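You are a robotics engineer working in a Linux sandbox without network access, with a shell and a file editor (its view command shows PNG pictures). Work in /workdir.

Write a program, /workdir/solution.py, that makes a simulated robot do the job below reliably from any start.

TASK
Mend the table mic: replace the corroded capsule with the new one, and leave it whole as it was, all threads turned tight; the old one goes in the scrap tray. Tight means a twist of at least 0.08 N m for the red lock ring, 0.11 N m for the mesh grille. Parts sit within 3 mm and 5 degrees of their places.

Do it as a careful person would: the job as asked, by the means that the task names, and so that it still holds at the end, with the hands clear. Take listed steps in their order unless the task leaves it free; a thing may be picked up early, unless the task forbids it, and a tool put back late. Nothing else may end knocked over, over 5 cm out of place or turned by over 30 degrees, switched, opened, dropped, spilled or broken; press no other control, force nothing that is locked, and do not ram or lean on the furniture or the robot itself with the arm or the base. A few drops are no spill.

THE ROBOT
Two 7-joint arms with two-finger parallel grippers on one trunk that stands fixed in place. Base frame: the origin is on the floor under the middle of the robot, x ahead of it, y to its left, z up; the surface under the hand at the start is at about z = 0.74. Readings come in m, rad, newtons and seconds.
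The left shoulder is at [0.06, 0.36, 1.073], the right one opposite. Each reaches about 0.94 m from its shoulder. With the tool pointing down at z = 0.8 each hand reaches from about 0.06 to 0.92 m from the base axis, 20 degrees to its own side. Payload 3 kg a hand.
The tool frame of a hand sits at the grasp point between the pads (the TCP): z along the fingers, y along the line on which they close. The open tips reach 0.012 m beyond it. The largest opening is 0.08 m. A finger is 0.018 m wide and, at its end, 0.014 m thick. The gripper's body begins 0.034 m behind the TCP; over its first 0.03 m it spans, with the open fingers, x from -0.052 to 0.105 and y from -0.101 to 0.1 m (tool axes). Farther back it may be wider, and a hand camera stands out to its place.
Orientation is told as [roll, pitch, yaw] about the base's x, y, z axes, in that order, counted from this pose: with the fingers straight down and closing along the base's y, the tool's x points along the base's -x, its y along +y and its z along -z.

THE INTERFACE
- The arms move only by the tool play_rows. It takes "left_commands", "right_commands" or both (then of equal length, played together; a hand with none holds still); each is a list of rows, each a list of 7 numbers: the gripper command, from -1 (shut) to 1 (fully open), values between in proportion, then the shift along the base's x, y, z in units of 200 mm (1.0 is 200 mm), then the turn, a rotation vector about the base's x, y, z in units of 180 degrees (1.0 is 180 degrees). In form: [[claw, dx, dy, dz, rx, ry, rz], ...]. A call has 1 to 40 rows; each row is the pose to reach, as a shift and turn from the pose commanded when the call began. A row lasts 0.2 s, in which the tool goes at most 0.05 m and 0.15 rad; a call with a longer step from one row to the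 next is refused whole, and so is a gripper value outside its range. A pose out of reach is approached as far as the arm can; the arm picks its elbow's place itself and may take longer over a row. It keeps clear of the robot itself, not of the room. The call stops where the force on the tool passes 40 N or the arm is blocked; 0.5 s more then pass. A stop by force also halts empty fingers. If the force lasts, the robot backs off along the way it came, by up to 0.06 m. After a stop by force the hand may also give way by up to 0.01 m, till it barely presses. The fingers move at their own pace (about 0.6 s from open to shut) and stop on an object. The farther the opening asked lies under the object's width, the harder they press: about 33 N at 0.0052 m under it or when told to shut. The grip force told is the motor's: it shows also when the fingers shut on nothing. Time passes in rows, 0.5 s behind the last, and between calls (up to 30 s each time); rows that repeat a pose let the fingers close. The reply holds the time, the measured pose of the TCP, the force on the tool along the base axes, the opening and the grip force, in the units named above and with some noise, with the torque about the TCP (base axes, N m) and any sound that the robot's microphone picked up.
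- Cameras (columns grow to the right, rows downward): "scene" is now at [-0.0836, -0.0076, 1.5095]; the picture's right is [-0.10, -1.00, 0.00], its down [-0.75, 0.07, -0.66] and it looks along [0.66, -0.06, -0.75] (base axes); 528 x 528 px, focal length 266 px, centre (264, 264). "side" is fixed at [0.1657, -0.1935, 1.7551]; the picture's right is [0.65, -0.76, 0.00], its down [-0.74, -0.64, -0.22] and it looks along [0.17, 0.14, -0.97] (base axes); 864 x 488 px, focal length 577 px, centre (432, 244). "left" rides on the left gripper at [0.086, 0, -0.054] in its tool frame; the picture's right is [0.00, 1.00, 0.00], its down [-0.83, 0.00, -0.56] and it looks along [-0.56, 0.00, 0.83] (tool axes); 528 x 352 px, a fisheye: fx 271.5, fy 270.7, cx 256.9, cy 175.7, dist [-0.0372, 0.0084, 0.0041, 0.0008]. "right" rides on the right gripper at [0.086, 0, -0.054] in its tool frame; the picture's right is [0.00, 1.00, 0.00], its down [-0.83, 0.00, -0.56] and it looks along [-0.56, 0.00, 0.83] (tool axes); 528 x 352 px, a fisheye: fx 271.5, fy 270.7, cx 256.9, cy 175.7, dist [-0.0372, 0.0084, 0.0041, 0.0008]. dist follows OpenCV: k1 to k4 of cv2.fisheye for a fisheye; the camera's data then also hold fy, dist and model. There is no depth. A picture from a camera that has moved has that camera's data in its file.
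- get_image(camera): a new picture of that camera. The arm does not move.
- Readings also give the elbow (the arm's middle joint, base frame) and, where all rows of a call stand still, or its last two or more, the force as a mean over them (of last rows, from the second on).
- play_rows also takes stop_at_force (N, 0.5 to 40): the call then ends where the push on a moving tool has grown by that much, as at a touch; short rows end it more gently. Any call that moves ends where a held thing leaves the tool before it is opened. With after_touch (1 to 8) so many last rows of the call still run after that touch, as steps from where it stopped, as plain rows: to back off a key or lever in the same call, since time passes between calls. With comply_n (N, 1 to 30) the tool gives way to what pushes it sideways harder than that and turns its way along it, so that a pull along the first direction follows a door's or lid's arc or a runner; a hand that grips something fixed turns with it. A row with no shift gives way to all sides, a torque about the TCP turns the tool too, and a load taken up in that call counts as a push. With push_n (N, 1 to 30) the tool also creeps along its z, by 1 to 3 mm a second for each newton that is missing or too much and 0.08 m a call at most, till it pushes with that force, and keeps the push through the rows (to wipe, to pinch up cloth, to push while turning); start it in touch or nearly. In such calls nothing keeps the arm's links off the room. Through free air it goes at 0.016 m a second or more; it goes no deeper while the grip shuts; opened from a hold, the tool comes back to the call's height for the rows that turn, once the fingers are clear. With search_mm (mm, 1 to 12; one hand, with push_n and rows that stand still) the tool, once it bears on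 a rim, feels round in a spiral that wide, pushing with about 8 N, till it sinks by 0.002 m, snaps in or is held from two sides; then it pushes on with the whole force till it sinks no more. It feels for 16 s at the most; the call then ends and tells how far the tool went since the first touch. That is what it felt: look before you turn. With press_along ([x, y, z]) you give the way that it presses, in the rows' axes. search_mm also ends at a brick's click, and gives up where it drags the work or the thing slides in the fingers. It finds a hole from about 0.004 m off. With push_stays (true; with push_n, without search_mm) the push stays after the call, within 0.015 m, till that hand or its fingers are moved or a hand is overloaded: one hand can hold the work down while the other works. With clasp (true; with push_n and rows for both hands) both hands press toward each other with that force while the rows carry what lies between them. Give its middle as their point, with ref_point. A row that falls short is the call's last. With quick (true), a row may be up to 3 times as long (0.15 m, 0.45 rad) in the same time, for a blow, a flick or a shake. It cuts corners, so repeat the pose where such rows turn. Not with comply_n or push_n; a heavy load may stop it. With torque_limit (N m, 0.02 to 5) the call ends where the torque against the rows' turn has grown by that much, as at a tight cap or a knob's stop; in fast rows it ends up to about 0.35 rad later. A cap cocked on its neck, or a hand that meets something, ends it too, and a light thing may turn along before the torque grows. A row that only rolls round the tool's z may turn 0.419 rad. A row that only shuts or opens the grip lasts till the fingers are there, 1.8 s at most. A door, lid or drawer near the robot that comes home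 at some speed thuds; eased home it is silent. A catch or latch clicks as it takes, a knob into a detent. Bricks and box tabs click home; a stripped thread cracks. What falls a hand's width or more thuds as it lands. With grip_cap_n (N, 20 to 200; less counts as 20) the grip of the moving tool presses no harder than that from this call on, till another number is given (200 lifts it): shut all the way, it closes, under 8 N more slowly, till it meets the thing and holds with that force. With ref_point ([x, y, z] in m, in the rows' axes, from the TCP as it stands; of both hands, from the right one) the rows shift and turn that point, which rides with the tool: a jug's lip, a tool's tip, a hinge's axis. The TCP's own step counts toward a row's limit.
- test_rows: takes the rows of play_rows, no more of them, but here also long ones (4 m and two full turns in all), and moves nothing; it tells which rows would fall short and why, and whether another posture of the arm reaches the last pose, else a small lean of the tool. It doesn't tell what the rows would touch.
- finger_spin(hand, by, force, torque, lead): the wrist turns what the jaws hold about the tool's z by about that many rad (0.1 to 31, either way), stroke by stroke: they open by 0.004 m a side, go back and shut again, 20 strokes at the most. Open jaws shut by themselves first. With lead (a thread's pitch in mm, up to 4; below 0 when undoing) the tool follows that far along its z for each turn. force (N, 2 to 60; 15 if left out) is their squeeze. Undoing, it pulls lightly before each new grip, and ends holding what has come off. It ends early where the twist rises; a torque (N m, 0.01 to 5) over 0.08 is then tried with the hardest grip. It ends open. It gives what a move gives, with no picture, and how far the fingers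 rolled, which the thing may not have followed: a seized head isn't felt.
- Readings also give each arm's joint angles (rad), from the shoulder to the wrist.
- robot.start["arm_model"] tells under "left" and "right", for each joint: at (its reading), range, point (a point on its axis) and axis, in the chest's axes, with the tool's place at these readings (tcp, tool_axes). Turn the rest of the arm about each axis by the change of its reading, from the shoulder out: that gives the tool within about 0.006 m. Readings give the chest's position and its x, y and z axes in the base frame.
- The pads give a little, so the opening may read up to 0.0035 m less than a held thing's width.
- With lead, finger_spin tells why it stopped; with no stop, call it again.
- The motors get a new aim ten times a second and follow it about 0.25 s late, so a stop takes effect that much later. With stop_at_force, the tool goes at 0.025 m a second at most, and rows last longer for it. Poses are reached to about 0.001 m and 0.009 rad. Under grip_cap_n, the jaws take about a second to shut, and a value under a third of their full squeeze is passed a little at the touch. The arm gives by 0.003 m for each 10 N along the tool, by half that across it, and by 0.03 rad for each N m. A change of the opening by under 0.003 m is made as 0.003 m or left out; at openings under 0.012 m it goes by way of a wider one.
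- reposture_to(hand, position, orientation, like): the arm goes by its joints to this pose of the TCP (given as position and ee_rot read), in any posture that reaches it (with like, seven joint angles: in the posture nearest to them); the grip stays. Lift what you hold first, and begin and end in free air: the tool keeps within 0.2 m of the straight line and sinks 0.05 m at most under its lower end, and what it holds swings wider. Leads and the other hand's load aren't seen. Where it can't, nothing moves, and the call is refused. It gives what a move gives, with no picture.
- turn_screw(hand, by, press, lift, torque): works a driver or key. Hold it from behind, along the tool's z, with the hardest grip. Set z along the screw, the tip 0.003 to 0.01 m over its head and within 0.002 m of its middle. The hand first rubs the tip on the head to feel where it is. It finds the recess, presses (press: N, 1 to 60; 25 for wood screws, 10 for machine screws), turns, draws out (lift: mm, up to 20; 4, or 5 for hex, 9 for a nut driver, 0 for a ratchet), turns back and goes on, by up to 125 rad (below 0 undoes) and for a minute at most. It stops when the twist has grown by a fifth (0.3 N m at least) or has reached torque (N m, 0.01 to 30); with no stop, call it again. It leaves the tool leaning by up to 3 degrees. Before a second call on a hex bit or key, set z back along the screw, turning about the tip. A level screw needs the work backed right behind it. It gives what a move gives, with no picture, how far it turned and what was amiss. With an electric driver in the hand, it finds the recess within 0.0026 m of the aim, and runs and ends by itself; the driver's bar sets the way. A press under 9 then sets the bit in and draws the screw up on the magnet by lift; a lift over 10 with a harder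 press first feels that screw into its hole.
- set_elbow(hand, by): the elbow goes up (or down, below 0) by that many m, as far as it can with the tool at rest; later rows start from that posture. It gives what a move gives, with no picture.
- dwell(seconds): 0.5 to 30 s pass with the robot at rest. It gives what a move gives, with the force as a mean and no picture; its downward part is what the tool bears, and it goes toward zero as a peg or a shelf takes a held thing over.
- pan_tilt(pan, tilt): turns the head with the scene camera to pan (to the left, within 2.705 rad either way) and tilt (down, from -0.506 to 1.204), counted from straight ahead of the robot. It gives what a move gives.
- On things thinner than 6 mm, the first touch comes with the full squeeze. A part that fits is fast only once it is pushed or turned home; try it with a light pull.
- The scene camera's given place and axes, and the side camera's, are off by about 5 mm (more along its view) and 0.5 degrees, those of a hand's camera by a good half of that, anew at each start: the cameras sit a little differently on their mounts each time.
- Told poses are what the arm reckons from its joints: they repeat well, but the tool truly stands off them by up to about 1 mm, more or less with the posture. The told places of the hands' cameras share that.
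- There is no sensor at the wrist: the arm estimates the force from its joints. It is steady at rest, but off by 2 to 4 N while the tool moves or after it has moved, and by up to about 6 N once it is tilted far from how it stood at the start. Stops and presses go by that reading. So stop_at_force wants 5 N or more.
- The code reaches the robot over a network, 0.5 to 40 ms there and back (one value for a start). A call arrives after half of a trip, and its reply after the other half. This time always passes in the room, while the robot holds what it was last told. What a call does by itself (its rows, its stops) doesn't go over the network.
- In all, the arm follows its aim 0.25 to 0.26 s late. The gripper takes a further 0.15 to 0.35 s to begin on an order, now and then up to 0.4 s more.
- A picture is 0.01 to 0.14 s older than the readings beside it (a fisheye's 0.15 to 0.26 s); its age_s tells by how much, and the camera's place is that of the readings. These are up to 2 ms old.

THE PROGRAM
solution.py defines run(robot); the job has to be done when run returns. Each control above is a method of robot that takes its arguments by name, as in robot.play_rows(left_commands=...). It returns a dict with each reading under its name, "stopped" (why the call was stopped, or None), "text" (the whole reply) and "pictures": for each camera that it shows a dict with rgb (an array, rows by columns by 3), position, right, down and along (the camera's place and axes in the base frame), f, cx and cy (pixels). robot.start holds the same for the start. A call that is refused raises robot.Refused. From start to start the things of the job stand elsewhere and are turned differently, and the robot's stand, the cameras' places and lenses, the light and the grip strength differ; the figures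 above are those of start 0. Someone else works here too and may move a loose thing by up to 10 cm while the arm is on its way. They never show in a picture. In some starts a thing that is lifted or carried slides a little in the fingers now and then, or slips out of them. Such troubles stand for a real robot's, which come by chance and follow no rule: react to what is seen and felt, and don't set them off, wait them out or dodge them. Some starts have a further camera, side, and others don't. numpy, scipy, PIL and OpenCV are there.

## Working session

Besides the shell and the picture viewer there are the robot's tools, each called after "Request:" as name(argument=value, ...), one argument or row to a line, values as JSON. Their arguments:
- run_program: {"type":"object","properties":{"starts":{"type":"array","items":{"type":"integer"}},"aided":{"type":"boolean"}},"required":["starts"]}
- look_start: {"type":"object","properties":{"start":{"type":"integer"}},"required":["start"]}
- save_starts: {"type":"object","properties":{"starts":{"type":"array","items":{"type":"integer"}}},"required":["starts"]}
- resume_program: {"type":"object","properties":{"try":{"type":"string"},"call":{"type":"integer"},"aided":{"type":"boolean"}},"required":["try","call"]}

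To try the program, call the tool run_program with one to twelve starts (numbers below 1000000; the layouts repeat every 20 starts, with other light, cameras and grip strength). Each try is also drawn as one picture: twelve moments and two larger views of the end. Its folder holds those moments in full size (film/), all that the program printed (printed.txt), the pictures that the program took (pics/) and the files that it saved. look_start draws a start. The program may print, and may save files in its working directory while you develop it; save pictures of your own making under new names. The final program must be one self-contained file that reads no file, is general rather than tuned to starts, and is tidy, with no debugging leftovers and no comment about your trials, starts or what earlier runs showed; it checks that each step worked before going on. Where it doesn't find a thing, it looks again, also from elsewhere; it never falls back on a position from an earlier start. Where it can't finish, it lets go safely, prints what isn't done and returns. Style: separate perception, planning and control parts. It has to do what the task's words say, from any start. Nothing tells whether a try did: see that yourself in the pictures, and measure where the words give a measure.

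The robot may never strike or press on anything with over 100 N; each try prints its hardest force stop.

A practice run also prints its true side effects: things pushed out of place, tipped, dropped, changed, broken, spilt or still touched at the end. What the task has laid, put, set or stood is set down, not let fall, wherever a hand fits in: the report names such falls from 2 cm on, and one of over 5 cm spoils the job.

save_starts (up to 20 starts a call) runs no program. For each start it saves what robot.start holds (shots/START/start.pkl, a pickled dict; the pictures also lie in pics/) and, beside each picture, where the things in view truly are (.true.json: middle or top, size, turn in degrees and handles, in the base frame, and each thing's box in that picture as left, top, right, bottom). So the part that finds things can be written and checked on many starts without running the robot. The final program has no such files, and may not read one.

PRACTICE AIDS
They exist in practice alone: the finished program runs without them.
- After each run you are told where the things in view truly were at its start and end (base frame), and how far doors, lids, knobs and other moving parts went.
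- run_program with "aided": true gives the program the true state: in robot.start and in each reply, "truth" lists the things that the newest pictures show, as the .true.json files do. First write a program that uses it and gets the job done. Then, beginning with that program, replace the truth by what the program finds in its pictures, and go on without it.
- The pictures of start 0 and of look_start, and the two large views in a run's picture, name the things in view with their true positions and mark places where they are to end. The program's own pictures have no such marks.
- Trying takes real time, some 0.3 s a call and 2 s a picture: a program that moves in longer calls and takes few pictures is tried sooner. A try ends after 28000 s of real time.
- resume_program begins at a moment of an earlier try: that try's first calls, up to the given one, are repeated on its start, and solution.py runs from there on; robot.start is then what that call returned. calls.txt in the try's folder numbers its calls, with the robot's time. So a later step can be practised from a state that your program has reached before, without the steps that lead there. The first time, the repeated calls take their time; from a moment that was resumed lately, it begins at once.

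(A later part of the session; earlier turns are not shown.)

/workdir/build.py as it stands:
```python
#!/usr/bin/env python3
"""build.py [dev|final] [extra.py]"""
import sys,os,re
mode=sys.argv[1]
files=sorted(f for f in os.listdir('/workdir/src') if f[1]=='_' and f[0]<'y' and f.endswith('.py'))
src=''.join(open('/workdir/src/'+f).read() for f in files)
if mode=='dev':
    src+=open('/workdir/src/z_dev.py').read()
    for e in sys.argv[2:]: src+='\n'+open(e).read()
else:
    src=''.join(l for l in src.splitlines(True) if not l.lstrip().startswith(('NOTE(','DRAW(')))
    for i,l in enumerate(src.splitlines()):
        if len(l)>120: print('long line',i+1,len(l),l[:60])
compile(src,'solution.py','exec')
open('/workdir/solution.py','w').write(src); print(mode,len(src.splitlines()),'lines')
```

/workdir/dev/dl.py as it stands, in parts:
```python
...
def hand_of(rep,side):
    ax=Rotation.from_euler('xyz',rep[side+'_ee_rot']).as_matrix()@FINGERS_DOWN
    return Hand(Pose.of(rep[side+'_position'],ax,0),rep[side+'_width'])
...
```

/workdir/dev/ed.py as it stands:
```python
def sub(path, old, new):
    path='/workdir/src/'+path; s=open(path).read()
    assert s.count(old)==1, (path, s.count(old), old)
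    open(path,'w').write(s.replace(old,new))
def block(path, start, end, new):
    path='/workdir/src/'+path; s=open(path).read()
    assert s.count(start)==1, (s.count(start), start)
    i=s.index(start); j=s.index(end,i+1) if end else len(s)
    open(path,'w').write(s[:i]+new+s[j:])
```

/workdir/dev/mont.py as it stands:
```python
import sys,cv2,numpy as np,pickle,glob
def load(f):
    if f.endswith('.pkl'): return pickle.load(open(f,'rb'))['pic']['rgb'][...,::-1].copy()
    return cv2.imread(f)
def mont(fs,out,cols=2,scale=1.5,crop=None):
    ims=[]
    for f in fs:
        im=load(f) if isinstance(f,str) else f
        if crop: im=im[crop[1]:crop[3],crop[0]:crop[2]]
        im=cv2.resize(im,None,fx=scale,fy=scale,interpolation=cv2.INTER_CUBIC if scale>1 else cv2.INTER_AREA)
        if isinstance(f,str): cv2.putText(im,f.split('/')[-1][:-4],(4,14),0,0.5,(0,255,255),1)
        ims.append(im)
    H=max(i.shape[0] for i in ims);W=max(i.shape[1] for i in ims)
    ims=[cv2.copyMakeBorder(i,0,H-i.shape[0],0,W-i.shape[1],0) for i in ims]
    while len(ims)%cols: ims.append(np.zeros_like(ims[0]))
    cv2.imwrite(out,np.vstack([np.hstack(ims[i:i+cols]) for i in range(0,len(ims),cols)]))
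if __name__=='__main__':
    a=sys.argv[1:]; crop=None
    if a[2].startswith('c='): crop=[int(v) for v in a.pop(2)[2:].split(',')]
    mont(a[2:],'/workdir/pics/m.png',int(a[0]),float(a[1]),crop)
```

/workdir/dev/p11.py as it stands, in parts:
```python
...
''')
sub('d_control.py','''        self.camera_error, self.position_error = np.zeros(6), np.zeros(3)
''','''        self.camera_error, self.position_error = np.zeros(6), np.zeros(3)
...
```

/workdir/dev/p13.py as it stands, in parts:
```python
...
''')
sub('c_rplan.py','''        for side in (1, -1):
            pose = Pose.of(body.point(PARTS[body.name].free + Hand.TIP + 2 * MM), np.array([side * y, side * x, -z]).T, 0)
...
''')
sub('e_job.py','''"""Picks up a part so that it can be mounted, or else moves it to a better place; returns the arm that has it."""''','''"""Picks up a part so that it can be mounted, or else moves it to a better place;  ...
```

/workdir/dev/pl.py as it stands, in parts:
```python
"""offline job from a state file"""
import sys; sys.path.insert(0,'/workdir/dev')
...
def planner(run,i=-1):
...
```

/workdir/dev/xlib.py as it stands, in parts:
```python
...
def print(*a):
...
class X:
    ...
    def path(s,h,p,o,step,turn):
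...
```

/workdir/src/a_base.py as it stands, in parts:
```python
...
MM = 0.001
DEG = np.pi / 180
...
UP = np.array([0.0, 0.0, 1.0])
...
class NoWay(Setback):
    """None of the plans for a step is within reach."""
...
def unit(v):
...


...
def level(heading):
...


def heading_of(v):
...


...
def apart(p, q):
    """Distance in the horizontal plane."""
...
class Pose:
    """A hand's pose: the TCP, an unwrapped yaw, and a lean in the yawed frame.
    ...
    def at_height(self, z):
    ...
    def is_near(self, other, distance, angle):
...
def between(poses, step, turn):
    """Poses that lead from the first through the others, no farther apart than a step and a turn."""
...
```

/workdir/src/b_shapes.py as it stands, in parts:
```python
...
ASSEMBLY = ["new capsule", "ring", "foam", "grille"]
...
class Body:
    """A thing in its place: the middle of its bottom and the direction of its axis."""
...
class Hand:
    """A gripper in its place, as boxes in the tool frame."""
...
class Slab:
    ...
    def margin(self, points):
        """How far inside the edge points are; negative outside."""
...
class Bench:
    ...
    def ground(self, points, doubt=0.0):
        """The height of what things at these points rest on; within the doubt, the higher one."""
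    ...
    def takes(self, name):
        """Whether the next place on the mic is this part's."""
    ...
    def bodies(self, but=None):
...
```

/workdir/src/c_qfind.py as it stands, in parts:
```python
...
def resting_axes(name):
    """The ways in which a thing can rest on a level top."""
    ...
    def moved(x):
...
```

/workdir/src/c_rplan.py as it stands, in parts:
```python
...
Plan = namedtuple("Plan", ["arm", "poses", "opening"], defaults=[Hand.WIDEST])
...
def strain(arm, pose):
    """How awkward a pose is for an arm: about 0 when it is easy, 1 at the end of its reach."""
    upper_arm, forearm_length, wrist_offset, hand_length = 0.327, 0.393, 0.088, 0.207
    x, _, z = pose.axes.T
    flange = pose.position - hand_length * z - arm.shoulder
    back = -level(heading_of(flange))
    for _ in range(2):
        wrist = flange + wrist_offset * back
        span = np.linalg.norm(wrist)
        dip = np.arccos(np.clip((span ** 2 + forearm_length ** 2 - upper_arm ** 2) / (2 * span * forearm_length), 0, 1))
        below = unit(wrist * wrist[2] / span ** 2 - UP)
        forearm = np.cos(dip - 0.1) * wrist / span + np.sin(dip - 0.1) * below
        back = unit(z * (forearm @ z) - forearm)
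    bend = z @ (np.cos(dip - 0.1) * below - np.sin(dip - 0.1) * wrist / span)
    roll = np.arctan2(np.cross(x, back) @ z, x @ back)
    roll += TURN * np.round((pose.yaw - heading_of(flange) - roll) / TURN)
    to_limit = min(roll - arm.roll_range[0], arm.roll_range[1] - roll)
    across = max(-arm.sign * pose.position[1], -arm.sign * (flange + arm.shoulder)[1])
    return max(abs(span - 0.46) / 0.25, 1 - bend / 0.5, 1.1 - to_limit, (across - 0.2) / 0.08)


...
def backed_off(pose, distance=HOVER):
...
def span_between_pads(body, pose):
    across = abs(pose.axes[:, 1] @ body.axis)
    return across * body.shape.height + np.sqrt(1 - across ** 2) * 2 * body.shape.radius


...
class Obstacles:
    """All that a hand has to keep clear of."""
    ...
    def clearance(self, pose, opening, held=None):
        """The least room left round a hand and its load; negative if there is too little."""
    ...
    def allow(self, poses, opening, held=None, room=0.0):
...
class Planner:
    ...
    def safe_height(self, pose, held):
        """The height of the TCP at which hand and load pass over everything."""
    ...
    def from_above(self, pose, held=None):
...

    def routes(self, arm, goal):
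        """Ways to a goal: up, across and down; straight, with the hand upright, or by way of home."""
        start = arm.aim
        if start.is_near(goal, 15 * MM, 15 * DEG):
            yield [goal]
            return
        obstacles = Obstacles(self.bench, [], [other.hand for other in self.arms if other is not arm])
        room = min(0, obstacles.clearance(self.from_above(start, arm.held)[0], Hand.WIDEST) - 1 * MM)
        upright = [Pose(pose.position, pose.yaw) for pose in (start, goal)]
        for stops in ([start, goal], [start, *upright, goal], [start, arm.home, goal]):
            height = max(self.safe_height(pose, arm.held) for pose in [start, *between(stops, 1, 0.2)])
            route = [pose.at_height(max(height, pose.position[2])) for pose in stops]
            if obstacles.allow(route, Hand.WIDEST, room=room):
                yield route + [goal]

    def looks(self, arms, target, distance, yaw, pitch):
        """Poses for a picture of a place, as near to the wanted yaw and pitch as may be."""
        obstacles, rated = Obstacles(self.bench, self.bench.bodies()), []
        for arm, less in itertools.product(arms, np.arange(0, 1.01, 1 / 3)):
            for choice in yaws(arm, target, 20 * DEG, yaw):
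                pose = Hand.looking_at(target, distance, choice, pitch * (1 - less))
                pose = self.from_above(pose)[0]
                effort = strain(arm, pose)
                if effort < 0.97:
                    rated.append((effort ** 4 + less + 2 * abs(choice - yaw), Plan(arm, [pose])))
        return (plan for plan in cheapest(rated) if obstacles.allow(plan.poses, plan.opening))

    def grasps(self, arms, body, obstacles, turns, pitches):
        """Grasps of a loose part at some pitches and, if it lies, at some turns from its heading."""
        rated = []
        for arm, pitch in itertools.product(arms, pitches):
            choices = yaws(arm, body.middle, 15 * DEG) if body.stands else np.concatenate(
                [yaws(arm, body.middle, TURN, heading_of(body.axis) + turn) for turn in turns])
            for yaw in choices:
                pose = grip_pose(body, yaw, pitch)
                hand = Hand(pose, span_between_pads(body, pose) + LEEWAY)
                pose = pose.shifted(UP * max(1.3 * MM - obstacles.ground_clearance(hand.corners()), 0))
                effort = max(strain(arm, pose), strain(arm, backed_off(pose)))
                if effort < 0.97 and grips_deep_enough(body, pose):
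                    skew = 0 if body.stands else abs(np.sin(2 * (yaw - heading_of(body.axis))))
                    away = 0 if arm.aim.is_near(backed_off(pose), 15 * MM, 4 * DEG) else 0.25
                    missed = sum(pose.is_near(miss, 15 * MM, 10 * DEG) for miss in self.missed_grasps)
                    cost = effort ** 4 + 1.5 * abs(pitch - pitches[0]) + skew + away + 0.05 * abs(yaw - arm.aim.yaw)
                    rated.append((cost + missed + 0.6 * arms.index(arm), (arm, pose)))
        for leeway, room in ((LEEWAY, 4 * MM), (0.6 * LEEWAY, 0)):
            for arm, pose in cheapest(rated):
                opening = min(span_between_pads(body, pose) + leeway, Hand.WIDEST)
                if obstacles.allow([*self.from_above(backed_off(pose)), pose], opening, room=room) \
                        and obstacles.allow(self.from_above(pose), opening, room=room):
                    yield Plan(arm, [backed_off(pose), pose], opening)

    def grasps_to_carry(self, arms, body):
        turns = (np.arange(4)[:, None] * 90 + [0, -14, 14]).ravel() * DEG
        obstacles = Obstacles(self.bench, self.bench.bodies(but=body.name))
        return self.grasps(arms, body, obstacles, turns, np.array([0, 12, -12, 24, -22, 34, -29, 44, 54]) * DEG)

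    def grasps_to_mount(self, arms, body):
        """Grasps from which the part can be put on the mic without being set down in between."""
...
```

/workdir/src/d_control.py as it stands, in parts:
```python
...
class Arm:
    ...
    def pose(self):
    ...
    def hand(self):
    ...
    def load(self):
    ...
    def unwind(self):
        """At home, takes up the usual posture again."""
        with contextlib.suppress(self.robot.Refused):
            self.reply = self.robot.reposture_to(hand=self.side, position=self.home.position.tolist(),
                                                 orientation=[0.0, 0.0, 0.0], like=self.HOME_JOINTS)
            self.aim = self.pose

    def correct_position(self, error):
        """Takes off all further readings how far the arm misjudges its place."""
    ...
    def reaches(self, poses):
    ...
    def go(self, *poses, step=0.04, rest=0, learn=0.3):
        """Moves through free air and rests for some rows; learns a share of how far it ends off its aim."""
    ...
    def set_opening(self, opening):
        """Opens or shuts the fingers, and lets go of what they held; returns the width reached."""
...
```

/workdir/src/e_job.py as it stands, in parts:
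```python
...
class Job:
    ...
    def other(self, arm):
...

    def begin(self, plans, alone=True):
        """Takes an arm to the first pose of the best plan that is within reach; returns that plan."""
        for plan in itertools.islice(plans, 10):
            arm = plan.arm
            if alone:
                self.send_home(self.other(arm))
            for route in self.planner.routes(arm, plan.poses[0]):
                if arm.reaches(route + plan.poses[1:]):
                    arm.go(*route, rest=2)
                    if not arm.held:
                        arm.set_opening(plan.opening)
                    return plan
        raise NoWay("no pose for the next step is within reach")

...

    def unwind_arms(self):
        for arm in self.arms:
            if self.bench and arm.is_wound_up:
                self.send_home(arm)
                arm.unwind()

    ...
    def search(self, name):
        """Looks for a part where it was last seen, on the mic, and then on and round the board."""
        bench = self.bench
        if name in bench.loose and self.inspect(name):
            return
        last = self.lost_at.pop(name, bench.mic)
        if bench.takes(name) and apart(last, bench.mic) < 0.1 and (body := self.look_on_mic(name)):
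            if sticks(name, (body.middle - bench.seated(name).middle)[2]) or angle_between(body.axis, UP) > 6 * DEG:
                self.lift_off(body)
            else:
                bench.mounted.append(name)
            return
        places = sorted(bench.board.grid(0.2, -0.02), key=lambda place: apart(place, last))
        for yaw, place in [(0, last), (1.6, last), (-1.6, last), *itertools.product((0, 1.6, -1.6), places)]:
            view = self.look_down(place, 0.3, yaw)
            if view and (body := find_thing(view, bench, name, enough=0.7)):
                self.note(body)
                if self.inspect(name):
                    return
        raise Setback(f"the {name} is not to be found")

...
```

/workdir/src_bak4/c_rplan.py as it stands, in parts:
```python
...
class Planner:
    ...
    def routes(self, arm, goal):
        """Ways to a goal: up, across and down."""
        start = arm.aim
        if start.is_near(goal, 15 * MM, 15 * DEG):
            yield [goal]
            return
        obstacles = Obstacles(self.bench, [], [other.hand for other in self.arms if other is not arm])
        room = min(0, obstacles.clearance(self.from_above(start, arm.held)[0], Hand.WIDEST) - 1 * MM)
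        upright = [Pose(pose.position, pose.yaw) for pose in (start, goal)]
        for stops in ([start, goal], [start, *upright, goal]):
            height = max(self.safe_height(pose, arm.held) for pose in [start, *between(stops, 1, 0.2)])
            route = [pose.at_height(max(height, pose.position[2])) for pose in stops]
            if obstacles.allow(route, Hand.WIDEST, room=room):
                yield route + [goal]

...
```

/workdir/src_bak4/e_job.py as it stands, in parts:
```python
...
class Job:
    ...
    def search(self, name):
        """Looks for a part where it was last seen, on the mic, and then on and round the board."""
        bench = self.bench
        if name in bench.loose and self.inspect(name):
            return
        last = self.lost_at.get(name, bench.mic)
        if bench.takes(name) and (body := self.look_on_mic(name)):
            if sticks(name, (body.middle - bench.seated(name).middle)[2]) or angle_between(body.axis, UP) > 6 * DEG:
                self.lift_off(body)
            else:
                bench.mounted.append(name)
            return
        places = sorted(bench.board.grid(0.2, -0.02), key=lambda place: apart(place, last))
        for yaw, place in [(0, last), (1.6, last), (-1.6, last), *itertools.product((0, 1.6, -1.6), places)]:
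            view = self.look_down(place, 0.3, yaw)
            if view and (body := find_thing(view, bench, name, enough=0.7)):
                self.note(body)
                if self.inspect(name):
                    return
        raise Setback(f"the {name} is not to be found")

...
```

```bash
cd /workdir && cat > dev/p15.py <<'E'
from ed import *
sub('e_job.py','if bench.takes(name) and apart(last, bench.mic) < 0.1 and (body','if bench.takes(name) and (body')
sub('e_job.py','last = self.lost_at.pop(name, bench.mic)','last = self.lost_at.get(name, bench.mic)')
sub('c_rplan.py','''        """Ways to a goal: up, across and down; straight, with the hand upright, or by way of home."""''','''        """Ways to a goal: up, across and down."""''')
sub('c_rplan.py','for stops in ([start, goal], [start, *upright, goal], [start, arm.home, goal]):','for stops in ([start, goal], [start, *upright, goal]):')
block('e_job.py','    def begin(self, plans','    def unwind_arms','''    def approach(self, plan):
        """Takes an arm to the first pose of a plan if all of it is within reach; returns whether it is."""
        arm = plan.arm
        for route in self.planner.routes(arm, plan.poses[0]):
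            if arm.reaches(route + plan.poses[1:]):
                arm.go(*route, rest=2)
                if not arm.held:
                    arm.set_opening(plan.opening)
                return True
        return False

    def begin(self, plans, alone=True):
        """Approaches the best plan that is within reach, if need be from home; returns that plan."""
        tried = []
        for plan in itertools.islice(plans, 10):
            if alone:
                self.send_home(self.other(plan.arm))
            if self.approach(plan):
                return plan
            tried.append(plan)
        away = [arm for arm in self.arms if not arm.is_home and any(plan.arm is arm for plan in tried)]
        if not away:
            raise NoWay("no pose for the next step is within reach")
        for arm in away:
            self.send_home(arm)
            arm.unwind()
        return self.begin(tried, alone)

    def send_home(self, arm):
        if arm.is_home or self.approach(Plan(arm, [arm.home])):
            return
        for room in (0.2, 0.15, 0.1):
            high = arm.aim.at_height(self.planner.safe_height(arm.aim, arm.held) + room)
            if not arm.is_home and arm.reaches([high]):
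                arm.go(high)
                arm.unwind()
        if not arm.is_home:
            raise NoWay(f"the {arm.side} arm finds no way home")

''')
sub('d_control.py','''        """At home, takes up the usual posture again."""''','''        """From high over the table, goes home by its joints and takes up the usual posture again."""''')
sub('d_control.py','''like=self.HOME_JOINTS)
            self.aim = self.pose
''','''like=self.HOME_JOINTS)
            self.aim = self.home
            self.aim = self.pose
''')
E
cd dev && python3 p15.py && cd .. && ls runs/027_start170/state* | tail -5; cat dev/res3.py; grep -n "=====" runs/027_start170/log.txt | tail -5
```

```text
runs/027_start170/state0217.pkl
runs/027_start170/state0245.pkl
runs/027_start170/state0285.pkl
runs/027_start170/state0305.pkl
runs/027_start170/state0320.pkl
RESUME='/workdir/runs/021_start150/state0229.pkl'
def PATCH(job):
    job.unsure, job.lost_at = set(), {}
295:===== put_on ['ring']
337:===== tighten ['ring']
387:===== put_on ['foam']
414:===== search ['foam']
444:===== put_on ['foam']
```

```bash
cd /workdir && echo "RESUME='/workdir/runs/027_start170/state0320.pkl'" > dev/res4.py && python3 build.py dev dev/res4.py
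```

```text
dev 2193 lines
```

Request:
resume_program(
  try="027_start170",
  call=320,
  aided=true,
)

```text
start 170: the program ran to its end; ended at 561 s after 243 calls; force stops 0; side effects: mic foam is still touched; picture: runs/028_start170/film.png
truly, at the start (base frame, m): new capsule middle [0.479, -0.105, 0.76], turned -49.0 degrees; mesh grille middle [0.37, 0.005, 0.868], turned -90.0 degrees; scrap tray top [0.525, 0.335, 0.753], turned -90.0 degrees; scrap tray middle [0.525, 0.335, 0.76], turned -90.0 degrees; microphone leaflet middle [0.725, 0.125, 0.873], turned -90.0 degrees; blue project board middle [0.43, 0.125, 0.75], turned -90.0 degrees; table mic middle [0.37, 0.005, 0.8], turned -90.0 degrees
truly, at the end (base frame, m): yellow foam liner middle [0.39, 0.12, 0.917], turned 20.0 degrees; new capsule middle [0.371, 0.006, 0.86], turned -53.0 degrees; red lock ring middle [0.371, 0.006, 0.852], turned -93.0 degrees; mesh grille middle [0.481, 0.142, 0.783], turned -38.0 degrees; corroded capsule middle [0.522, 0.324, 0.771], turned -88.0 degrees; scrap tray top [0.525, 0.335, 0.753], turned -90.0 degrees; blue project board middle [0.43, 0.125, 0.75], turned -90.0 degrees; table mic middle [0.371, 0.006, 0.8], turned -90.0 degrees; scrap tray middle [0.525, 0.335, 0.76], turned -90.0 degrees; microphone leaflet middle [0.725, 0.125, 0.873], turned -90.0 degrees; cooler power button middle [0.639, -0.613, 0.76], slid to -0.0 (shut 0.0, open 0.001); cooler speed button middle [0.668, -0.581, 0.76], slid to -0.0 (shut 0.0, open 0.001); cooler cool button middle [0.698, -0.55, 0.76], slid to -0.0 (shut 0.0, open 0.001)
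truly, parts that move: cooler power button slides from 0 (shut) to 1 (open) mm: -0 at the start, -0 to -0 on the way, -0 at the end; cooler speed button slides from 0 (shut) to 1 (open) mm: -0 at the start, -0 to -0 on the way, -0 at the end; cooler cool button slides from 0 (shut) to 1 (open) mm: -0 at the start, -0 to -0 on the way, -0 at the end
Setback: the left arm finds no way home
Setback: the left arm finds no way home
Setback: the left arm finds no way home
Setback: the left arm finds no way home
Setback: the left arm finds no way home
Setback: the left arm finds no way home
Setback: the left arm finds no way home
Setback: the left arm finds no way home
Setback: the left arm finds no way home
Not done: the foam has not been fitted; the grille has not been fitted.
```

```bash
cd /workdir && grep -v "^nest\|^grille\|^ring\|^old\|^new" runs/028_start170/log.txt | cut -c1-190 | awk 'NR<=22 || (NR>=48 && NR<=62)'; tail -12 runs/028_start170/calls.txt | cut -c1-150
```

```text
===== put_on ['foam']
#322 533.1 l 17 [0.371, 0.1395, 0.8235] [-45.0, -29.0, 0.0] F [-0.28, -0.06, -2.14] Tz -0.02 w 0.0798 g 0.0   
#323 534.2 l 1 [0.3709, 0.1395, 0.8235] [-45.0, -29.0, -0.1] F [-0.62, 0.16, -1.15] Tz -0.01 w 0.0479 g 0.0   
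#324 pic x054 left 
      T yellow foam liner [0.391, 0.121, 0.764] yaw 21.0 tilt 0
      T new capsule [0.371, 0.006, 0.86] yaw -53.0 tilt 0
      T mesh grille [0.481, 0.142, 0.783] yaw -38.0 tilt 0
      T corroded capsule [0.522, 0.324, 0.771] yaw -88.0 tilt 0
      T table mic [0.371, 0.006, 0.8] yaw -90.0 tilt 0
      T scrap tray [0.525, 0.335, 0.76] yaw -90.0 tilt 0
foam [(2.0, [0.0, 0.0, 1.0]), (2.0, [0.0, 0.0, 1.0])]
foam [(2.0, [0.0, 0.0, 1.0]), (2.0, [0.0, 0.0, 1.0])]
#325 test_rows every row is in reach cpu 2.5
#326 537.8 l 3 [0.3709, 0.1395, 0.8235] [-45.0, -29.0, 0.0] F [-0.63, 0.16, -1.14] Tz -0.02 w 0.0479 g 0.3   
#327 540.7 l 12 [0.3902, 0.1203, 0.7757] [-45.0, -29.0, 0.0] F [0.2, -1.0, -0.8] Tz 0.17 w 0.0479 g 0.0 {'stop_at_force': 7.0}  
#328 541.8 l 1 [0.3902, 0.1203, 0.7756] [-45.0, -29.0, 0.0] F [0.29, -0.89, -0.88] Tz 0.15 w 0.0302 g 2.0   
#329 542.6 l 2 [0.3902, 0.1203, 0.7756] [-45.0, -29.0, 0.0] F [0.33, -0.83, -0.9] Tz 0.16 w 0.0302 g 1.2  ['stopped in row 2 (left hand): the held thing left the tool; the commanded pose is 
#330 545.2 l 9 [0.3894, 0.1204, 0.9269] [-44.7, -29.2, -0.3] F [-0.6, -1.2, -1.9] Tz -0.02 w 0.0302 g 1.4   
#331 test_rows left hand would fall short: row 3, 4, 5 (row 3: joint 5, 6 at its end (1 is at the shoulder); short by 0.058 m and 0.209 rad; another posture of the arm reaches the last  
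#332 test_rows left hand would fall short: row 2, 3, 4, 5, 6, 7 (row 2: joint 7 at its end (1 is at the shoulder); short by 0.0 m and 0.489 rad; another posture of the arm reaches the l 
#333 test_rows left hand would fall short: row 3, 4, 5, 6, 7 (row 3: joint 5, 6 at its end (1 is at the shoulder); short by 0.027 m and 0.297 rad; another posture of the arm reaches the 
#334 test_rows left hand would fall short: row 2, 3, 4, 5, 6, 7, 8, 9 (row 2: joint 7 at its end (1 is at the shoulder); short by 0.0 m and 0.489 rad; another posture of the arm reaches 
#359 test_rows left hand would fall short: row 3, 4, 5, 6, 7 (row 3: joint 5, 6 at its end (1 is at the shoulder); short by 0.027 m and 0.297 rad; another posture of the arm reaches the 
#360 test_rows left hand would fall short: row 2, 3, 4, 5, 6, 7, 8, 9 (row 2: joint 7 at its end (1 is at the shoulder); short by 0.0 m and 0.489 rad; another posture of the arm reaches 
#361 test_rows left hand would fall short: row 3, 4, 5, 6, 7 (row 3: joint 5, 6 at its end (1 is at the shoulder); short by 0.023 m and 0.297 rad; another posture of the arm reaches the 
#362 test_rows left hand would fall short: row 2, 3, 4, 5, 6, 7, 8, 9 (row 2: joint 7 at its end (1 is at the shoulder); short by 0.0 m and 0.489 rad; another posture of the arm reaches 
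#363 test_rows left hand would fall short: row 3, 4, 5 (row 3: joint 5, 6 at its end (1 is at the shoulder); short by 0.064 m and 0.227 rad; another posture of the arm reaches the last  
#364 test_rows left hand would fall short: row 2, 3, 4, 5, 6, 7 (row 2: joint 7 at its end (1 is at the shoulder); short by 0.0 m and 0.489 rad; another posture of the arm reaches the l 
#365 test_rows left hand would fall short: row 3, 4, 5, 6, 7 (row 3: joint 5, 6 at its end (1 is at the shoulder); short by 0.033 m and 0.332 rad; another posture of the arm reaches the 
#366 test_rows left hand would fall short: row 2, 3, 4, 5, 6, 7, 8, 9 (row 2: joint 7 at its end (1 is at the shoulder); short by 0.0 m and 0.489 rad; another posture of the arm reaches 
#367 test_rows left hand would fall short: row 3, 4, 5 (row 3: joint 5, 6 at its end (1 is at the shoulder); short by 0.043 m and 0.175 rad; another posture of the arm reaches the last  
#368 test_rows left hand would fall short: row 2, 3, 4, 5, 6, 7 (row 2: joint 7 at its end (1 is at the shoulder); short by 0.0 m and 0.489 rad; another posture of the arm reaches the l 
#369 test_rows left hand would fall short: row 3, 4, 5 (row 3: joint 5, 6 at its end (1 is at the shoulder); short by 0.05 m and 0.192 rad; another posture of the arm reaches the last p 
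#370 test_rows left hand would fall short: row 2, 3, 4, 5, 6, 7 (row 2: joint 7 at its end (1 is at the shoulder); short by 0.0 m and 0.489 rad; another posture of the arm reaches the l 
#371 test_rows left hand would fall short: row 3, 4, 5, 6, 7 (row 3: joint 5, 6 at its end (1 is at the shoulder); short by 0.018 m and 0.244 rad; another posture of the arm reaches the 
#372 test_rows left hand would fall short: row 2, 3, 4, 5, 6, 7, 8, 9 (row 2: joint 7 at its end (1 is at the shoulder); short by 0.0 m and 0.489 rad; another posture of the arm reaches 
#373 test_rows left hand would fall short: row 3, 4, 5 (row 3: joint 5, 6 at its end (1 is at the shoulder); short by 0.053 m and 0.192 rad; another posture of the arm reaches the last  
552 560.4 s test_rows
553 560.5 s test_rows
554 560.5 s test_rows
555 560.5 s test_rows
556 560.5 s test_rows
557 560.6 s test_rows
558 560.6 s test_rows
559 560.6 s test_rows
560 560.6 s test_rows
561 560.6 s test_rows
562 560.6 s test_rows
563 560.6 s test_rows
```

```bash
cd /workdir && grep -n -B7 -m1 '!!!!!' runs/028_start170/log.txt | cut -c1-220; grep -c reposture runs/028_start170/calls.txt; python3 - <<'E'
import pickle,numpy as np
d=pickle.load(open('/workdir/runs/028_start170/x054_left.pkl','rb')); print(d['reply']['left_joint angles'],d['reply']['left_elbow'])
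s=pickle.load(open('/workdir/shots/0/start.pkl','rb')); print(np.array(s['arm_model']['left']['range']).round(2).tolist(), np.array(s['arm_model']['right']['range']).round(2).tolist())
E
```

```text
38-#349 test_rows left hand would fall short: row 3, 4, 5, 6, 7 (row 3: joint 5, 6 at its end (1 is at the shoulder); short by 0.022 m and 0.262 rad; another posture of the arm reaches the 
39-#350 test_rows left hand would fall short: row 2, 3, 4, 5, 6, 7, 8, 9 (row 2: joint 7 at its end (1 is at the shoulder); short by 0.0 m and 0.489 rad; another posture of the arm reaches 
40-#351 test_rows left hand would fall short: row 2, 3, 4 (row 2: joint 3, 7 at its end (1 is at the shoulder); short by 0.189 m and 0.419 rad; another posture of the arm reaches the last  
41-#352 test_rows left hand would fall short: row 2, 3, 4, 5, 6 (row 2: joint 7 at its end (1 is at the shoulder); short by 0.0 m and 0.489 rad; another posture of the arm reaches the last 
42-#353 test_rows left hand would fall short: row 1 (row 1: joint 3, 7 at its end (1 is at the shoulder); short by 0.181 m and 0.0 rad; another posture of the arm reaches the last pose) 
43-#354 test_rows left hand would fall short: row 1 (row 1: joint 3, 7 at its end (1 is at the shoulder); short by 0.131 m and 0.0 rad; another posture of the arm reaches the last pose) 
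44-#355 test_rows left hand would fall short: row 1 (row 1: joint 3, 7 at its end (1 is at the shoulder); short by 0.081 m and 0.0 rad; another posture of the arm reaches the last pose) 
45:!!!!! the left arm finds no way home
1
[-0.988, 0.663, 1.192, 2.707, -2.33, 0.356, 1.518] [0.2451, 0.4998, 1.3028]
[[-2.86, 2.86], [-1.73, 1.73], [-2.86, 2.86], [0.1, 3.04], [-2.86, 2.86], [-0.58, 3.12], [-3.65, 2.08]] [[-2.86, 2.86], [-1.73, 1.73], [-2.86, 2.86], [0.1, 3.04], [-2.86, 2.86], [-0.58, 3.12], [-3.65, 2.08]]
```

```bash
cd /workdir && cat > dev/p16.py <<'E'
from ed import *
block('c_rplan.py','    def routes(self, arm, goal):','    def looks(','''    def passages(self, start, goal, held):
        """Ways from one pose to another: up, across and down; leaning on the way, or upright."""
        upright = [Pose(pose.position, pose.yaw) for pose in (start, goal)]
        for stops in ([start, goal], [start, *upright, goal]):
            height = max(self.safe_height(pose, held) for pose in [start, *between(stops, 1, 0.2)])
            yield [pose.at_height(max(height, pose.position[2])) for pose in stops] + [goal]

    def routes(self, arm, goal):
        """An arm's ways to a goal that keep clear of the other hand."""
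        if arm.aim.is_near(goal, 15 * MM, 15 * DEG):
            return [[goal]]
        obstacles = Obstacles(self.bench, [], [other.hand for other in self.arms if other is not arm])
        room = min(0, obstacles.clearance(self.from_above(arm.aim, arm.held)[0], Hand.WIDEST) - 1 * MM)
        return (route for route in self.passages(arm.aim, goal, arm.held)
                if obstacles.allow(route[:-1], Hand.WIDEST, room=room))

''')
sub('e_job.py','''        """Takes an arm to the first pose of a plan if all of it is within reach; returns whether it is."""
        arm = plan.arm
        for route in self.planner.routes(arm, plan.poses[0]):
            if arm.reaches(route + plan.poses[1:]):
''','''        """Takes an arm to the first pose of a plan if it can carry it out and get home again; returns whether so."""
        arm = plan.arm
        for route in self.planner.routes(arm, plan.poses[0]):
            ways_home = self.planner.passages(plan.poses[-1], arm.home, arm.held)
            if any(arm.reaches(route + plan.poses[1:] + way) for way in ways_home):
''')
E
cd dev && python3 p16.py && cd .. && python3 build.py dev dev/res4.py
```

```text
dev 2195 lines
```

Request:
resume_program(
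  try="027_start170",
  call=320,
  aided=true,
)

```text
start 170: the program ran to its end; ended at 559 s after 442 calls; force stops 0; side effects: mic foam is still touched; picture: runs/029_start170/film.png
truly, at the start (base frame, m): new capsule middle [0.479, -0.105, 0.76], turned -49.0 degrees; mesh grille middle [0.37, 0.005, 0.868], turned -90.0 degrees; scrap tray top [0.525, 0.335, 0.753], turned -90.0 degrees; scrap tray middle [0.525, 0.335, 0.76], turned -90.0 degrees; microphone leaflet middle [0.725, 0.125, 0.873], turned -90.0 degrees; blue project board middle [0.43, 0.125, 0.75], turned -90.0 degrees; table mic middle [0.37, 0.005, 0.8], turned -90.0 degrees
truly, at the end (base frame, m): yellow foam liner middle [0.39, 0.121, 0.917], turned 22.0 degrees; new capsule middle [0.371, 0.006, 0.86], turned -53.0 degrees; red lock ring middle [0.371, 0.006, 0.852], turned -93.0 degrees; mesh grille middle [0.481, 0.142, 0.783], turned -38.0 degrees; corroded capsule middle [0.522, 0.324, 0.771], turned -88.0 degrees; scrap tray top [0.525, 0.335, 0.753], turned -90.0 degrees; blue project board middle [0.43, 0.125, 0.75], turned -90.0 degrees; table mic middle [0.371, 0.006, 0.8], turned -90.0 degrees; scrap tray middle [0.525, 0.335, 0.76], turned -90.0 degrees; microphone leaflet middle [0.725, 0.125, 0.873], turned -90.0 degrees; cooler power button middle [0.639, -0.613, 0.76], slid to -0.0 (shut 0.0, open 0.001); cooler speed button middle [0.668, -0.581, 0.76], slid to -0.0 (shut 0.0, open 0.001); cooler cool button middle [0.698, -0.55, 0.76], slid to -0.0 (shut 0.0, open 0.001)
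truly, parts that move: cooler power button slides from 0 (shut) to 1 (open) mm: -0 at the start, -0 to -0 on the way, -0 at the end; cooler speed button slides from 0 (shut) to 1 (open) mm: -0 at the start, -0 to -0 on the way, -0 at the end; cooler cool button slides from 0 (shut) to 1 (open) mm: -0 at the start, -0 to -0 on the way, -0 at the end
Setback: the left arm finds no way home
Setback: the left arm finds no way home
Setback: the left arm finds no way home
Setback: the left arm finds no way home
Setback: the left arm finds no way home
Setback: the left arm finds no way home
Setback: the left arm finds no way home
Setback: the left arm finds no way home
Setback: the left arm finds no way home
Not done: the foam has not been fitted; the grille has not been fitted.
```

```bash
cd /workdir && grep -v "^nest\|^grille\|^ring\|^old\|^new\|  T " runs/029_start170/log.txt | cut -c1-200 | awk 'NR<=18';  grep -n -B6 -m1 '!!!!!' runs/029_start170/log.txt | cut -c1-220; python3 - <<'E'
import sys; sys.path.insert(0,'/workdir/dev')
from pl import *
P,B,arms=planner('027_start170',-1)
a=arms[0]
for z in (0.776,0.823,0.927,1.0): print(z, [round(strain(a,Pose([0.39,0.12,z],-45*DEG,p*DEG)),2) for p in (-29,-22,-12,0)])
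E
```

```text
===== put_on ['foam']
#322 532.9 l 17 [0.3709, 0.1395, 0.8234] [-45.0, -29.0, -0.1] F [0.41, -0.85, -2.57] Tz 0.05 w 0.0798 g 0.0   
#323 534.0 l 1 [0.3709, 0.1395, 0.8234] [-45.0, -29.0, -0.1] F [-0.23, -0.43, -1.65] Tz 0.04 w 0.0479 g 0.1   
#324 pic x054 left 
foam [(2.0, [0.0, 0.0, 1.0]), (2.0, [0.0, 0.0, 1.0])]
foam [(2.0, [0.0, 0.0, 1.0]), (2.0, [0.0, 0.0, 1.0])]
#325 test_rows left hand would fall short: row 4, 5, 6 (row 4: joint 3, 7 at its end (1 is at the shoulder); short by 0.181 m and 0.401 rad; another posture of the arm reaches the last  cpu 1.8
#327 536.9 l 3 [0.3718, 0.1394, 0.8234] [-45.0, -29.0, -0.1] F [0.08, -0.82, -1.45] Tz 0.04 w 0.0479 g 0.1   
#328 539.6 l 11 [0.3907, 0.1207, 0.7755] [-45.0, -29.0, 0.0] F [-0.3, -1.1, -0.9] Tz 0.14 w 0.0479 g 0.0 {'stop_at_force': 7.0}  
#329 540.7 l 1 [0.3907, 0.1207, 0.7755] [-45.0, -29.0, 0.0] F [-0.18, -1.12, -0.85] Tz 0.12 w 0.0302 g 1.3   
#330 541.4 l 2 [0.3907, 0.1207, 0.7755] [-45.0, -29.0, 0.0] F [-0.19, -1.1, -0.88] Tz 0.15 w 0.0302 g 0.9  ['stopped in row 2 (left hand): the held thing left the tool; the commanded pose is now the m
#331 544.0 l 9 [0.3901, 0.1202, 0.9267] [-44.7, -29.1, -0.2] F [0.8, -2.0, -2.0] Tz -0.05 w 0.0302 g 1.0   
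#332 test_rows left hand would fall short: row 3, 4, 5, 6, 7, 8, 9, 10 (row 3: joint 5, 6 at its end (1 is at the shoulder); short by 0.058 m and 0.209 rad; another posture of the arm r 
#333 test_rows left hand would fall short: row 3, 4, 5, 6, 7, 8, 9, 10, 11, 12 (row 3: joint 5, 6 at its end (1 is at the shoulder); short by 0.058 m and 0.209 rad; another posture of t 
#334 test_rows left hand would fall short: row 2, 3, 4, 5, 6, 7, 8, 9, 10, 11, 12 (row 2: joint 7 at its end (1 is at the shoulder); short by 0.0 m and 0.489 rad; another posture of the 
#335 test_rows left hand would fall short: row 2, 3, 4, 5, 6, 7, 8, 9, 10, 11, 12, 13, 14 (row 2: joint 7 at its end (1 is at the shoulder); short by 0.0 m and 0.489 rad; another postur 
#336 test_rows left hand would fall short: row 2, 3, 4, 5, 6, 7, 8, 9, 10, 11, 12, 13, 14, 15 (row 2: joint 3, 6 at its end (1 is at the shoulder); short by 0.005 m and 0.052 rad; anoth 
#337 test_rows left hand would fall short: row 2, 3, 4, 5, 6, 7, 8, 9, 10, 11, 12, 13, 14, 15, 16, 17 (row 2: joint 3, 6 at its end (1 is at the shoulder); short by 0.005 m and 0.052 ra 
62-#373 test_rows left hand would fall short: row 2, 3, 4, 5, 6, 7, 8, 9 (row 2: joint 3, 7 at its end (1 is at the shoulder); short by 0.189 m and 0.419 rad; another posture of the arm re 
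63-#374 test_rows left hand would fall short: row 2, 3, 4, 5, 6, 7, 8, 9 (row 2: joint 7 at its end (1 is at the shoulder); short by 0.0 m and 0.489 rad; another posture of the arm reaches 
64-#375 test_rows left hand would fall short: row 2, 3, 4, 5, 6, 7, 8, 9, 10, 11 (row 2: joint 7 at its end (1 is at the shoulder); short by 0.0 m and 0.489 rad; another posture of the arm 
65-#376 test_rows left hand would fall short: row 1 (row 1: joint 3, 7 at its end (1 is at the shoulder); short by 0.18 m and 0.0 rad; another posture of the arm reaches the last pose) 
66-#377 test_rows left hand would fall short: row 1 (row 1: joint 3, 7 at its end (1 is at the shoulder); short by 0.13 m and 0.0 rad; another posture of the arm reaches the last pose) 
67-#378 test_rows left hand would fall short: row 1 (row 1: joint 3, 7 at its end (1 is at the shoulder); short by 0.08 m and 0.0 rad; another posture of the arm reaches the last pose) 
68:!!!!! the left arm finds no way home
0.776 [np.float64(0.77), np.float64(0.5), np.float64(0.72), np.float64(0.51)]
0.823 [np.float64(0.62), np.float64(0.9), np.float64(0.69), np.float64(0.55)]
0.927 [np.float64(0.9), np.float64(0.84), np.float64(0.71), np.float64(0.54)]
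1.0 [np.float64(0.87), np.float64(0.78), np.float64(0.64), np.float64(0.45)]
```

```bash
cd /workdir && cat > /tmp/j.py <<'E'
import sys; sys.path.insert(0,'/workdir/dev')
from dl import *
def model(sh,pose,its):
    upper_arm, forearm_length, wrist_offset, hand_length = 0.327, 0.393, 0.088, 0.207
    x, _, z = pose.axes.T
    flange = pose.position - hand_length * z - sh
    back = -level(heading_of(flange))
    for _ in range(its):
        wrist = flange + wrist_offset * back
        span = np.linalg.norm(wrist)
        dip = np.arccos(np.clip((span ** 2 + forearm_length ** 2 - upper_arm ** 2) / (2 * span * forearm_length), 0, 1))
        below = unit(wrist * wrist[2] / span ** 2 - UP)
        forearm = np.cos(dip - 0.1) * wrist / span + np.sin(dip - 0.1) * below
        back = unit(z * (forearm @ z) - forearm)
    bend = z @ (np.cos(dip - 0.1) * below - np.sin(dip - 0.1) * wrist / span)
    return bend, z@np.cross(UP,level(heading_of(flange)))
R=[]
for f in sorted(glob.glob('/workdir/runs/02[1-9]*/x*.pkl')):
    d=pickle.load(open(f,'rb')); side='left' if 'left' in f[-9:] else 'right'
    if 'scene' in f: continue
    rep=d['reply']; p=hand_of(rep,side).pose; sh=np.array([0.06,0.36 if side=='left' else -0.36,1.073]); j=rep[side+'_joint angles']
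    R.append([*model(sh,p,1),model(sh,p,2)[0],j[2],j[4],j[5],np.degrees(p.angles[1])])
R=np.array(R); pickle.dump(R,open('/tmp/j.pkl','wb'))
print(len(R))
for lo,hi in zip([-1,0,.1,.2,.3,.4,.5,.6,.7],[0,.1,.2,.3,.4,.5,.6,.7,1.1]):
    m=(R[:,0]>=lo)&(R[:,0]<hi)
    if m.any(): print(lo,hi,m.sum(),'|j5|>1.7:',(abs(R[m,4])>1.7).sum(),'j6 pct',np.percentile(R[m,5],[0,10,50]),'|j5|',np.percentile(abs(R[m,4]),[50,90,100]),'bend2',np.percentile(R[m,2],[0,50,100]),'|j3|',np.percentile(abs(R[m,3]),[50,90,100]))
print(R[abs(R[:,4])>1.9][:30])
E
python3 /tmp/j.py
```

```text
3684
-1 0 10 |j5|>1.7: 10 j6 pct [0.06 0.07 0.15] |j5| [2.29 2.33 2.33] bend2 [0.13 0.17 0.18] |j3| [0.11 1.19 1.19]
0 0.1 7 |j5|>1.7: 7 j6 pct [0.37 0.37 0.37] |j5| [1.82 1.87 1.92] bend2 [0.13 0.15 0.18] |j3| [0.39 0.44 0.47]
0.1 0.2 5 |j5|>1.7: 1 j6 pct [0.16 0.25 0.61] |j5| [0.07 1.7  1.71] bend2 [0.14 0.18 0.21] |j3| [1.88 1.88 1.88]
0.2 0.3 23 |j5|>1.7: 2 j6 pct [-0.33  0.13  1.26] |j5| [1.44 1.63 1.89] bend2 [0.16 0.27 0.32] |j3| [0.74 1.01 1.28]
0.3 0.4 58 |j5|>1.7: 0 j6 pct [-0.04  0.53  1.07] |j5| [1.19 1.32 1.43] bend2 [0.27 0.35 0.41] |j3| [0.54 1.26 1.3 ]
0.4 0.5 67 |j5|>1.7: 0 j6 pct [0.05 0.14 0.71] |j5| [1.09 1.18 1.41] bend2 [0.34 0.46 0.5 ] |j3| [0.61 1.39 2.28]
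0.5 0.6 226 |j5|>1.7: 0 j6 pct [0.15 0.23 0.36] |j5| [0.57 1.15 1.46] bend2 [0.43 0.55 0.64] |j3| [0.59 1.91 2.36]
0.6 0.7 337 |j5|>1.7: 0 j6 pct [0.3  0.41 0.62] |j5| [0.64 0.93 1.55] bend2 [0.57 0.66 0.76] |j3| [0.62 1.77 2.5 ]
0.7 1.1 2951 |j5|>1.7: 0 j6 pct [0.44 0.64 0.89] |j5| [0.26 0.8  1.62] bend2 [0.67 0.87 1.  ] |j3| [0.49 1.85 2.51]
[[  0.03  -0.4    0.15   0.47  -1.92   0.37  27.9 ]
 [ -0.01  -0.24   0.14   0.17  -2.1    0.22  27.9 ]
 [ -0.08  -0.26   0.13   0.18  -2.24   0.24  28.13]
 [ -0.01  -0.13   0.17  -0.02  -2.27   0.06  33.8 ]
 [ -0.03  -0.13   0.18   0.04  -2.29   0.09  34.32]
 [ -0.02  -0.13   0.18   0.01  -2.29   0.07  34.09]
 [ -0.01  -0.13   0.17   0.04  -2.25   0.08  33.86]
 [ -0.03  -0.12   0.18   0.04  -2.3    0.08  34.32]
 [ -0.15  -0.11   0.17   1.19  -2.33   0.36 -29.11]
 [ -0.14  -0.11   0.17   1.19  -2.33   0.36 -28.99]
 [ -0.14  -0.11   0.17   1.19  -2.33   0.36 -28.99]]
```

```bash
cd /workdir && cat > dev/cov.py <<'E'
"""share of random resting places at which a part can be picked up"""
import sys; sys.path.insert(0,'/workdir/dev')
from pl import *
def one(seed):
    rng=np.random.default_rng(seed)
    run=['021_start142','021_start144','021_start145','021_start147','021_start150','021_start153'][seed%6]
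    P,B,arms=planner(run,3)
    for a in arms: a.aim=a.home
    name=['grille','foam','ring','new capsule'][seed//6%4]
    B.loose={k:b for k,b in B.loose.items() if k=='nest'}
    B.mounted={'grille':ASSEMBLY[:3],'foam':ASSEMBLY[:2],'ring':ASSEMBLY[:1],'new capsule':[]}[name]
    while True:
        p=B.mic+np.r_[rng.uniform(-0.09,0.2),rng.uniform(-0.2,0.3),0]
        axes=resting_axes(name); ax=axes[rng.integers(len(axes))] if rng.random()<0.6 else axes[rng.integers(2)]
        b=Body(name,p,ax); b=b.moved(UP*(B.ground(b.middle)-b.lowest))
        if apart(b.middle,B.mic)>0.055+b.shape.radius*0.5 and B.tray.margin(b.middle)<-0.035 and all(apart(b.middle,o.middle)>0.05 for o in B.loose.values()): break
    return name,bool(next(P.grasps_to_carry(arms,b),None)),bool(next(P.grasps_to_mount(arms,b),None)),b.middle-B.mic,b.axis
if __name__=='__main__':
    from multiprocessing import Pool
    with Pool(2) as p: R=p.map(one,range(int(sys.argv[1])),4)
    for n in ['grille','foam','ring','new capsule']:
        r=[x for x in R if x[0]==n]; print(n,len(r),'carry',sum(x[1] for x in r),'mount',sum(x[2] for x in r))
    for x in R:
        if not x[1] and not x[2]: print(x[0],x[3].round(3),x[4].round(1))
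E
time python3 dev/cov.py 240; cat > dev/p17.py <<'E'
from ed import *
block('c_rplan.py','    back = -level(heading_of(flange))\n','    roll = np.arctan2','''    wrist = flange - wrist_offset * level(heading_of(flange))
    span = np.linalg.norm(wrist)
    dip = np.arccos(np.clip((span ** 2 + forearm_length ** 2 - upper_arm ** 2) / (2 * span * forearm_length), 0, 1))
    along, below = wrist / span, unit(wrist * wrist[2] / span ** 2 - UP)
    forearm = np.cos(dip - 0.1) * along + np.sin(dip - 0.1) * below
    bend = z @ (np.cos(dip - 0.1) * below - np.sin(dip - 0.1) * along)
    back = unit(z * (forearm @ z) - forearm)
    span = np.linalg.norm(flange + wrist_offset * back)
''')
sub('c_rplan.py','1 - bend / 0.5, 1.1','(0.6 - bend) / 0.42, 1.1')
sub('c_rplan.py','''                effort = max(strain(arm, pose), strain(arm, backed_off(pose)))
                if effort < 0.97 and grips''','''                effort = max(strain(arm, stop) for stop in (*self.from_above(pose), backed_off(pose)))
                if effort < 0.97 and grips''')
E
cd dev; python3 p17.py; cd ..; time python3 dev/cov.py 240
```

```text
grille 60 carry 59 mount 40
foam 60 carry 59 mount 45
ring 60 carry 59 mount 44
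new capsule 60 carry 59 mount 45
foam [ 0.06 -0.04  0.02] [-0.7 -0.7  0. ]
grille [0.21 0.24 0.01] [0.9 0.4 0. ]
ring [0.19 0.2  0.02] [0.5 0.9 0. ]
new capsule [ 0.13 -0.17  0.  ] [-0.7  0.7 -0.1]
grille 60 carry 59 mount 38
foam 60 carry 59 mount 45
ring 60 carry 57 mount 43
new capsule 60 carry 58 mount 42
foam [ 0.06 -0.04  0.02] [-0.7 -0.7  0. ]
new capsule [-0.04 -0.07  0.01] [ 1.   0.  -0.1]
ring [-0.07  0.06  0.02] [ 0.8 -0.6  0. ]
grille [0.21 0.24 0.01] [0.9 0.4 0. ]
ring [-0.05 -0.11  0.02] [-0.3  1.   0. ]
ring [0.19 0.2  0.02] [0.5 0.9 0. ]
new capsule [ 0.13 -0.17  0.  ] [-0.7  0.7 -0.1]sol:1014: RuntimeWarning: invalid value encountered in sqrt
sol:1014: RuntimeWarning: invalid value encountered in sqrt

real	0m13.678s
user	0m26.746s
sys	0m0.044s
sol:1013: RuntimeWarning: invalid value encountered in sqrt
sol:1013: RuntimeWarning: invalid value encountered in sqrt

real	0m16.375s
user	0m32.031s
sys	0m0.053s
```

```bash
cd /workdir && cat > dev/p18.py <<'E'
from ed import *
sub('c_rplan.py','np.sqrt(1 - across ** 2) * 2','np.sqrt(max(1 - across ** 2, 0)) * 2')
sub('c_rplan.py','def grasps(self, arms, body, obstacles, turns, pitches):','def grasps(self, arms, body, turns, pitches, most_effort):')
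sub('c_rplan.py','''at some turns from its heading."""
        rated = []
''','''at some turns from its heading."""
        obstacles, rated = Obstacles(self.bench, self.bench.bodies(but=body.name)), []
''')
sub('c_rplan.py','if effort < 0.97 and grips','if effort < most_effort and grips')
sub('c_rplan.py','''        obstacles = Obstacles(self.bench, self.bench.bodies(but=body.name))
        return self.grasps(arms, body, obstacles, turns, np.array([0, 12, -12, 24, -22, 34, -29, 44, 54]) * DEG)
''','''        return self.grasps(arms, body, turns, np.array([0, 12, -12, 24, -22, 34, -29, 44, 54]) * DEG, 1.35)
''')
sub('c_rplan.py','''        obstacles = Obstacles(self.bench, self.bench.bodies(but=body.name))
        for plan in self.grasps(arms, body, obstacles, [0.0], np.array(pitches) * DEG):
''','''        for plan in self.grasps(arms, body, [0.0], np.array(pitches) * DEG, 0.97):
''')
E
cd dev; python3 p18.py; cd ..; python3 dev/cov.py 240; python3 build.py dev dev/res4.py
```

```text
grille 60 carry 59 mount 38
foam 60 carry 59 mount 45
ring 60 carry 59 mount 43
new capsule 60 carry 59 mount 42
foam [ 0.06 -0.04  0.02] [-0.7 -0.7  0. ]
grille [0.21 0.24 0.01] [0.9 0.4 0. ]
ring [0.19 0.2  0.02] [0.5 0.9 0. ]
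new capsule [ 0.13 -0.17  0.  ] [-0.7  0.7 -0.1]
dev 2192 lines
```

Request:
resume_program(
  try="027_start170",
  call=320,
  aided=true,
)

```text
start 170: the program ran to its end; ended at 772 s after 160 calls; force stops 0; side effects: none; picture: runs/030_start170/film.png
truly, at the start (base frame, m): new capsule middle [0.479, -0.105, 0.76], turned -49.0 degrees; mesh grille middle [0.37, 0.005, 0.868], turned -90.0 degrees; scrap tray top [0.525, 0.335, 0.753], turned -90.0 degrees; scrap tray middle [0.525, 0.335, 0.76], turned -90.0 degrees; microphone leaflet middle [0.725, 0.125, 0.873], turned -90.0 degrees; blue project board middle [0.43, 0.125, 0.75], turned -90.0 degrees; table mic middle [0.37, 0.005, 0.8], turned -90.0 degrees
truly, at the end (base frame, m): yellow foam liner middle [0.37, 0.006, 0.874], turned -159.0 degrees; new capsule middle [0.371, 0.006, 0.86], turned -56.0 degrees; red lock ring middle [0.371, 0.006, 0.852], turned -95.0 degrees; mesh grille middle [0.371, 0.006, 0.868], turned -41.0 degrees; corroded capsule middle [0.522, 0.324, 0.771], turned -88.0 degrees; scrap tray top [0.525, 0.335, 0.753], turned -90.0 degrees; scrap tray middle [0.525, 0.335, 0.76], turned -90.0 degrees; cooler power button middle [0.639, -0.613, 0.76], slid to -0.0 (shut 0.0, open 0.001); cooler speed button middle [0.668, -0.581, 0.76], slid to -0.0 (shut 0.0, open 0.001); cooler cool button middle [0.698, -0.55, 0.76], slid to -0.0 (shut 0.0, open 0.001)
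truly, parts that move: cooler power button slides from 0 (shut) to 1 (open) mm: -0 at the start, -0 to -0 on the way, -0 at the end; cooler speed button slides from 0 (shut) to 1 (open) mm: -0 at the start, -0 to -0 on the way, -0 at the end; cooler cool button slides from 0 (shut) to 1 (open) mm: -0 at the start, -0 to -0 on the way, -0 at the end
Setback: the foam had to be moved for a better grip
The grille is tight at 0.53 N m.
The mic is mended.
```

```bash
cd /workdir && python3 build.py dev
```

```text
dev 2190 lines
```

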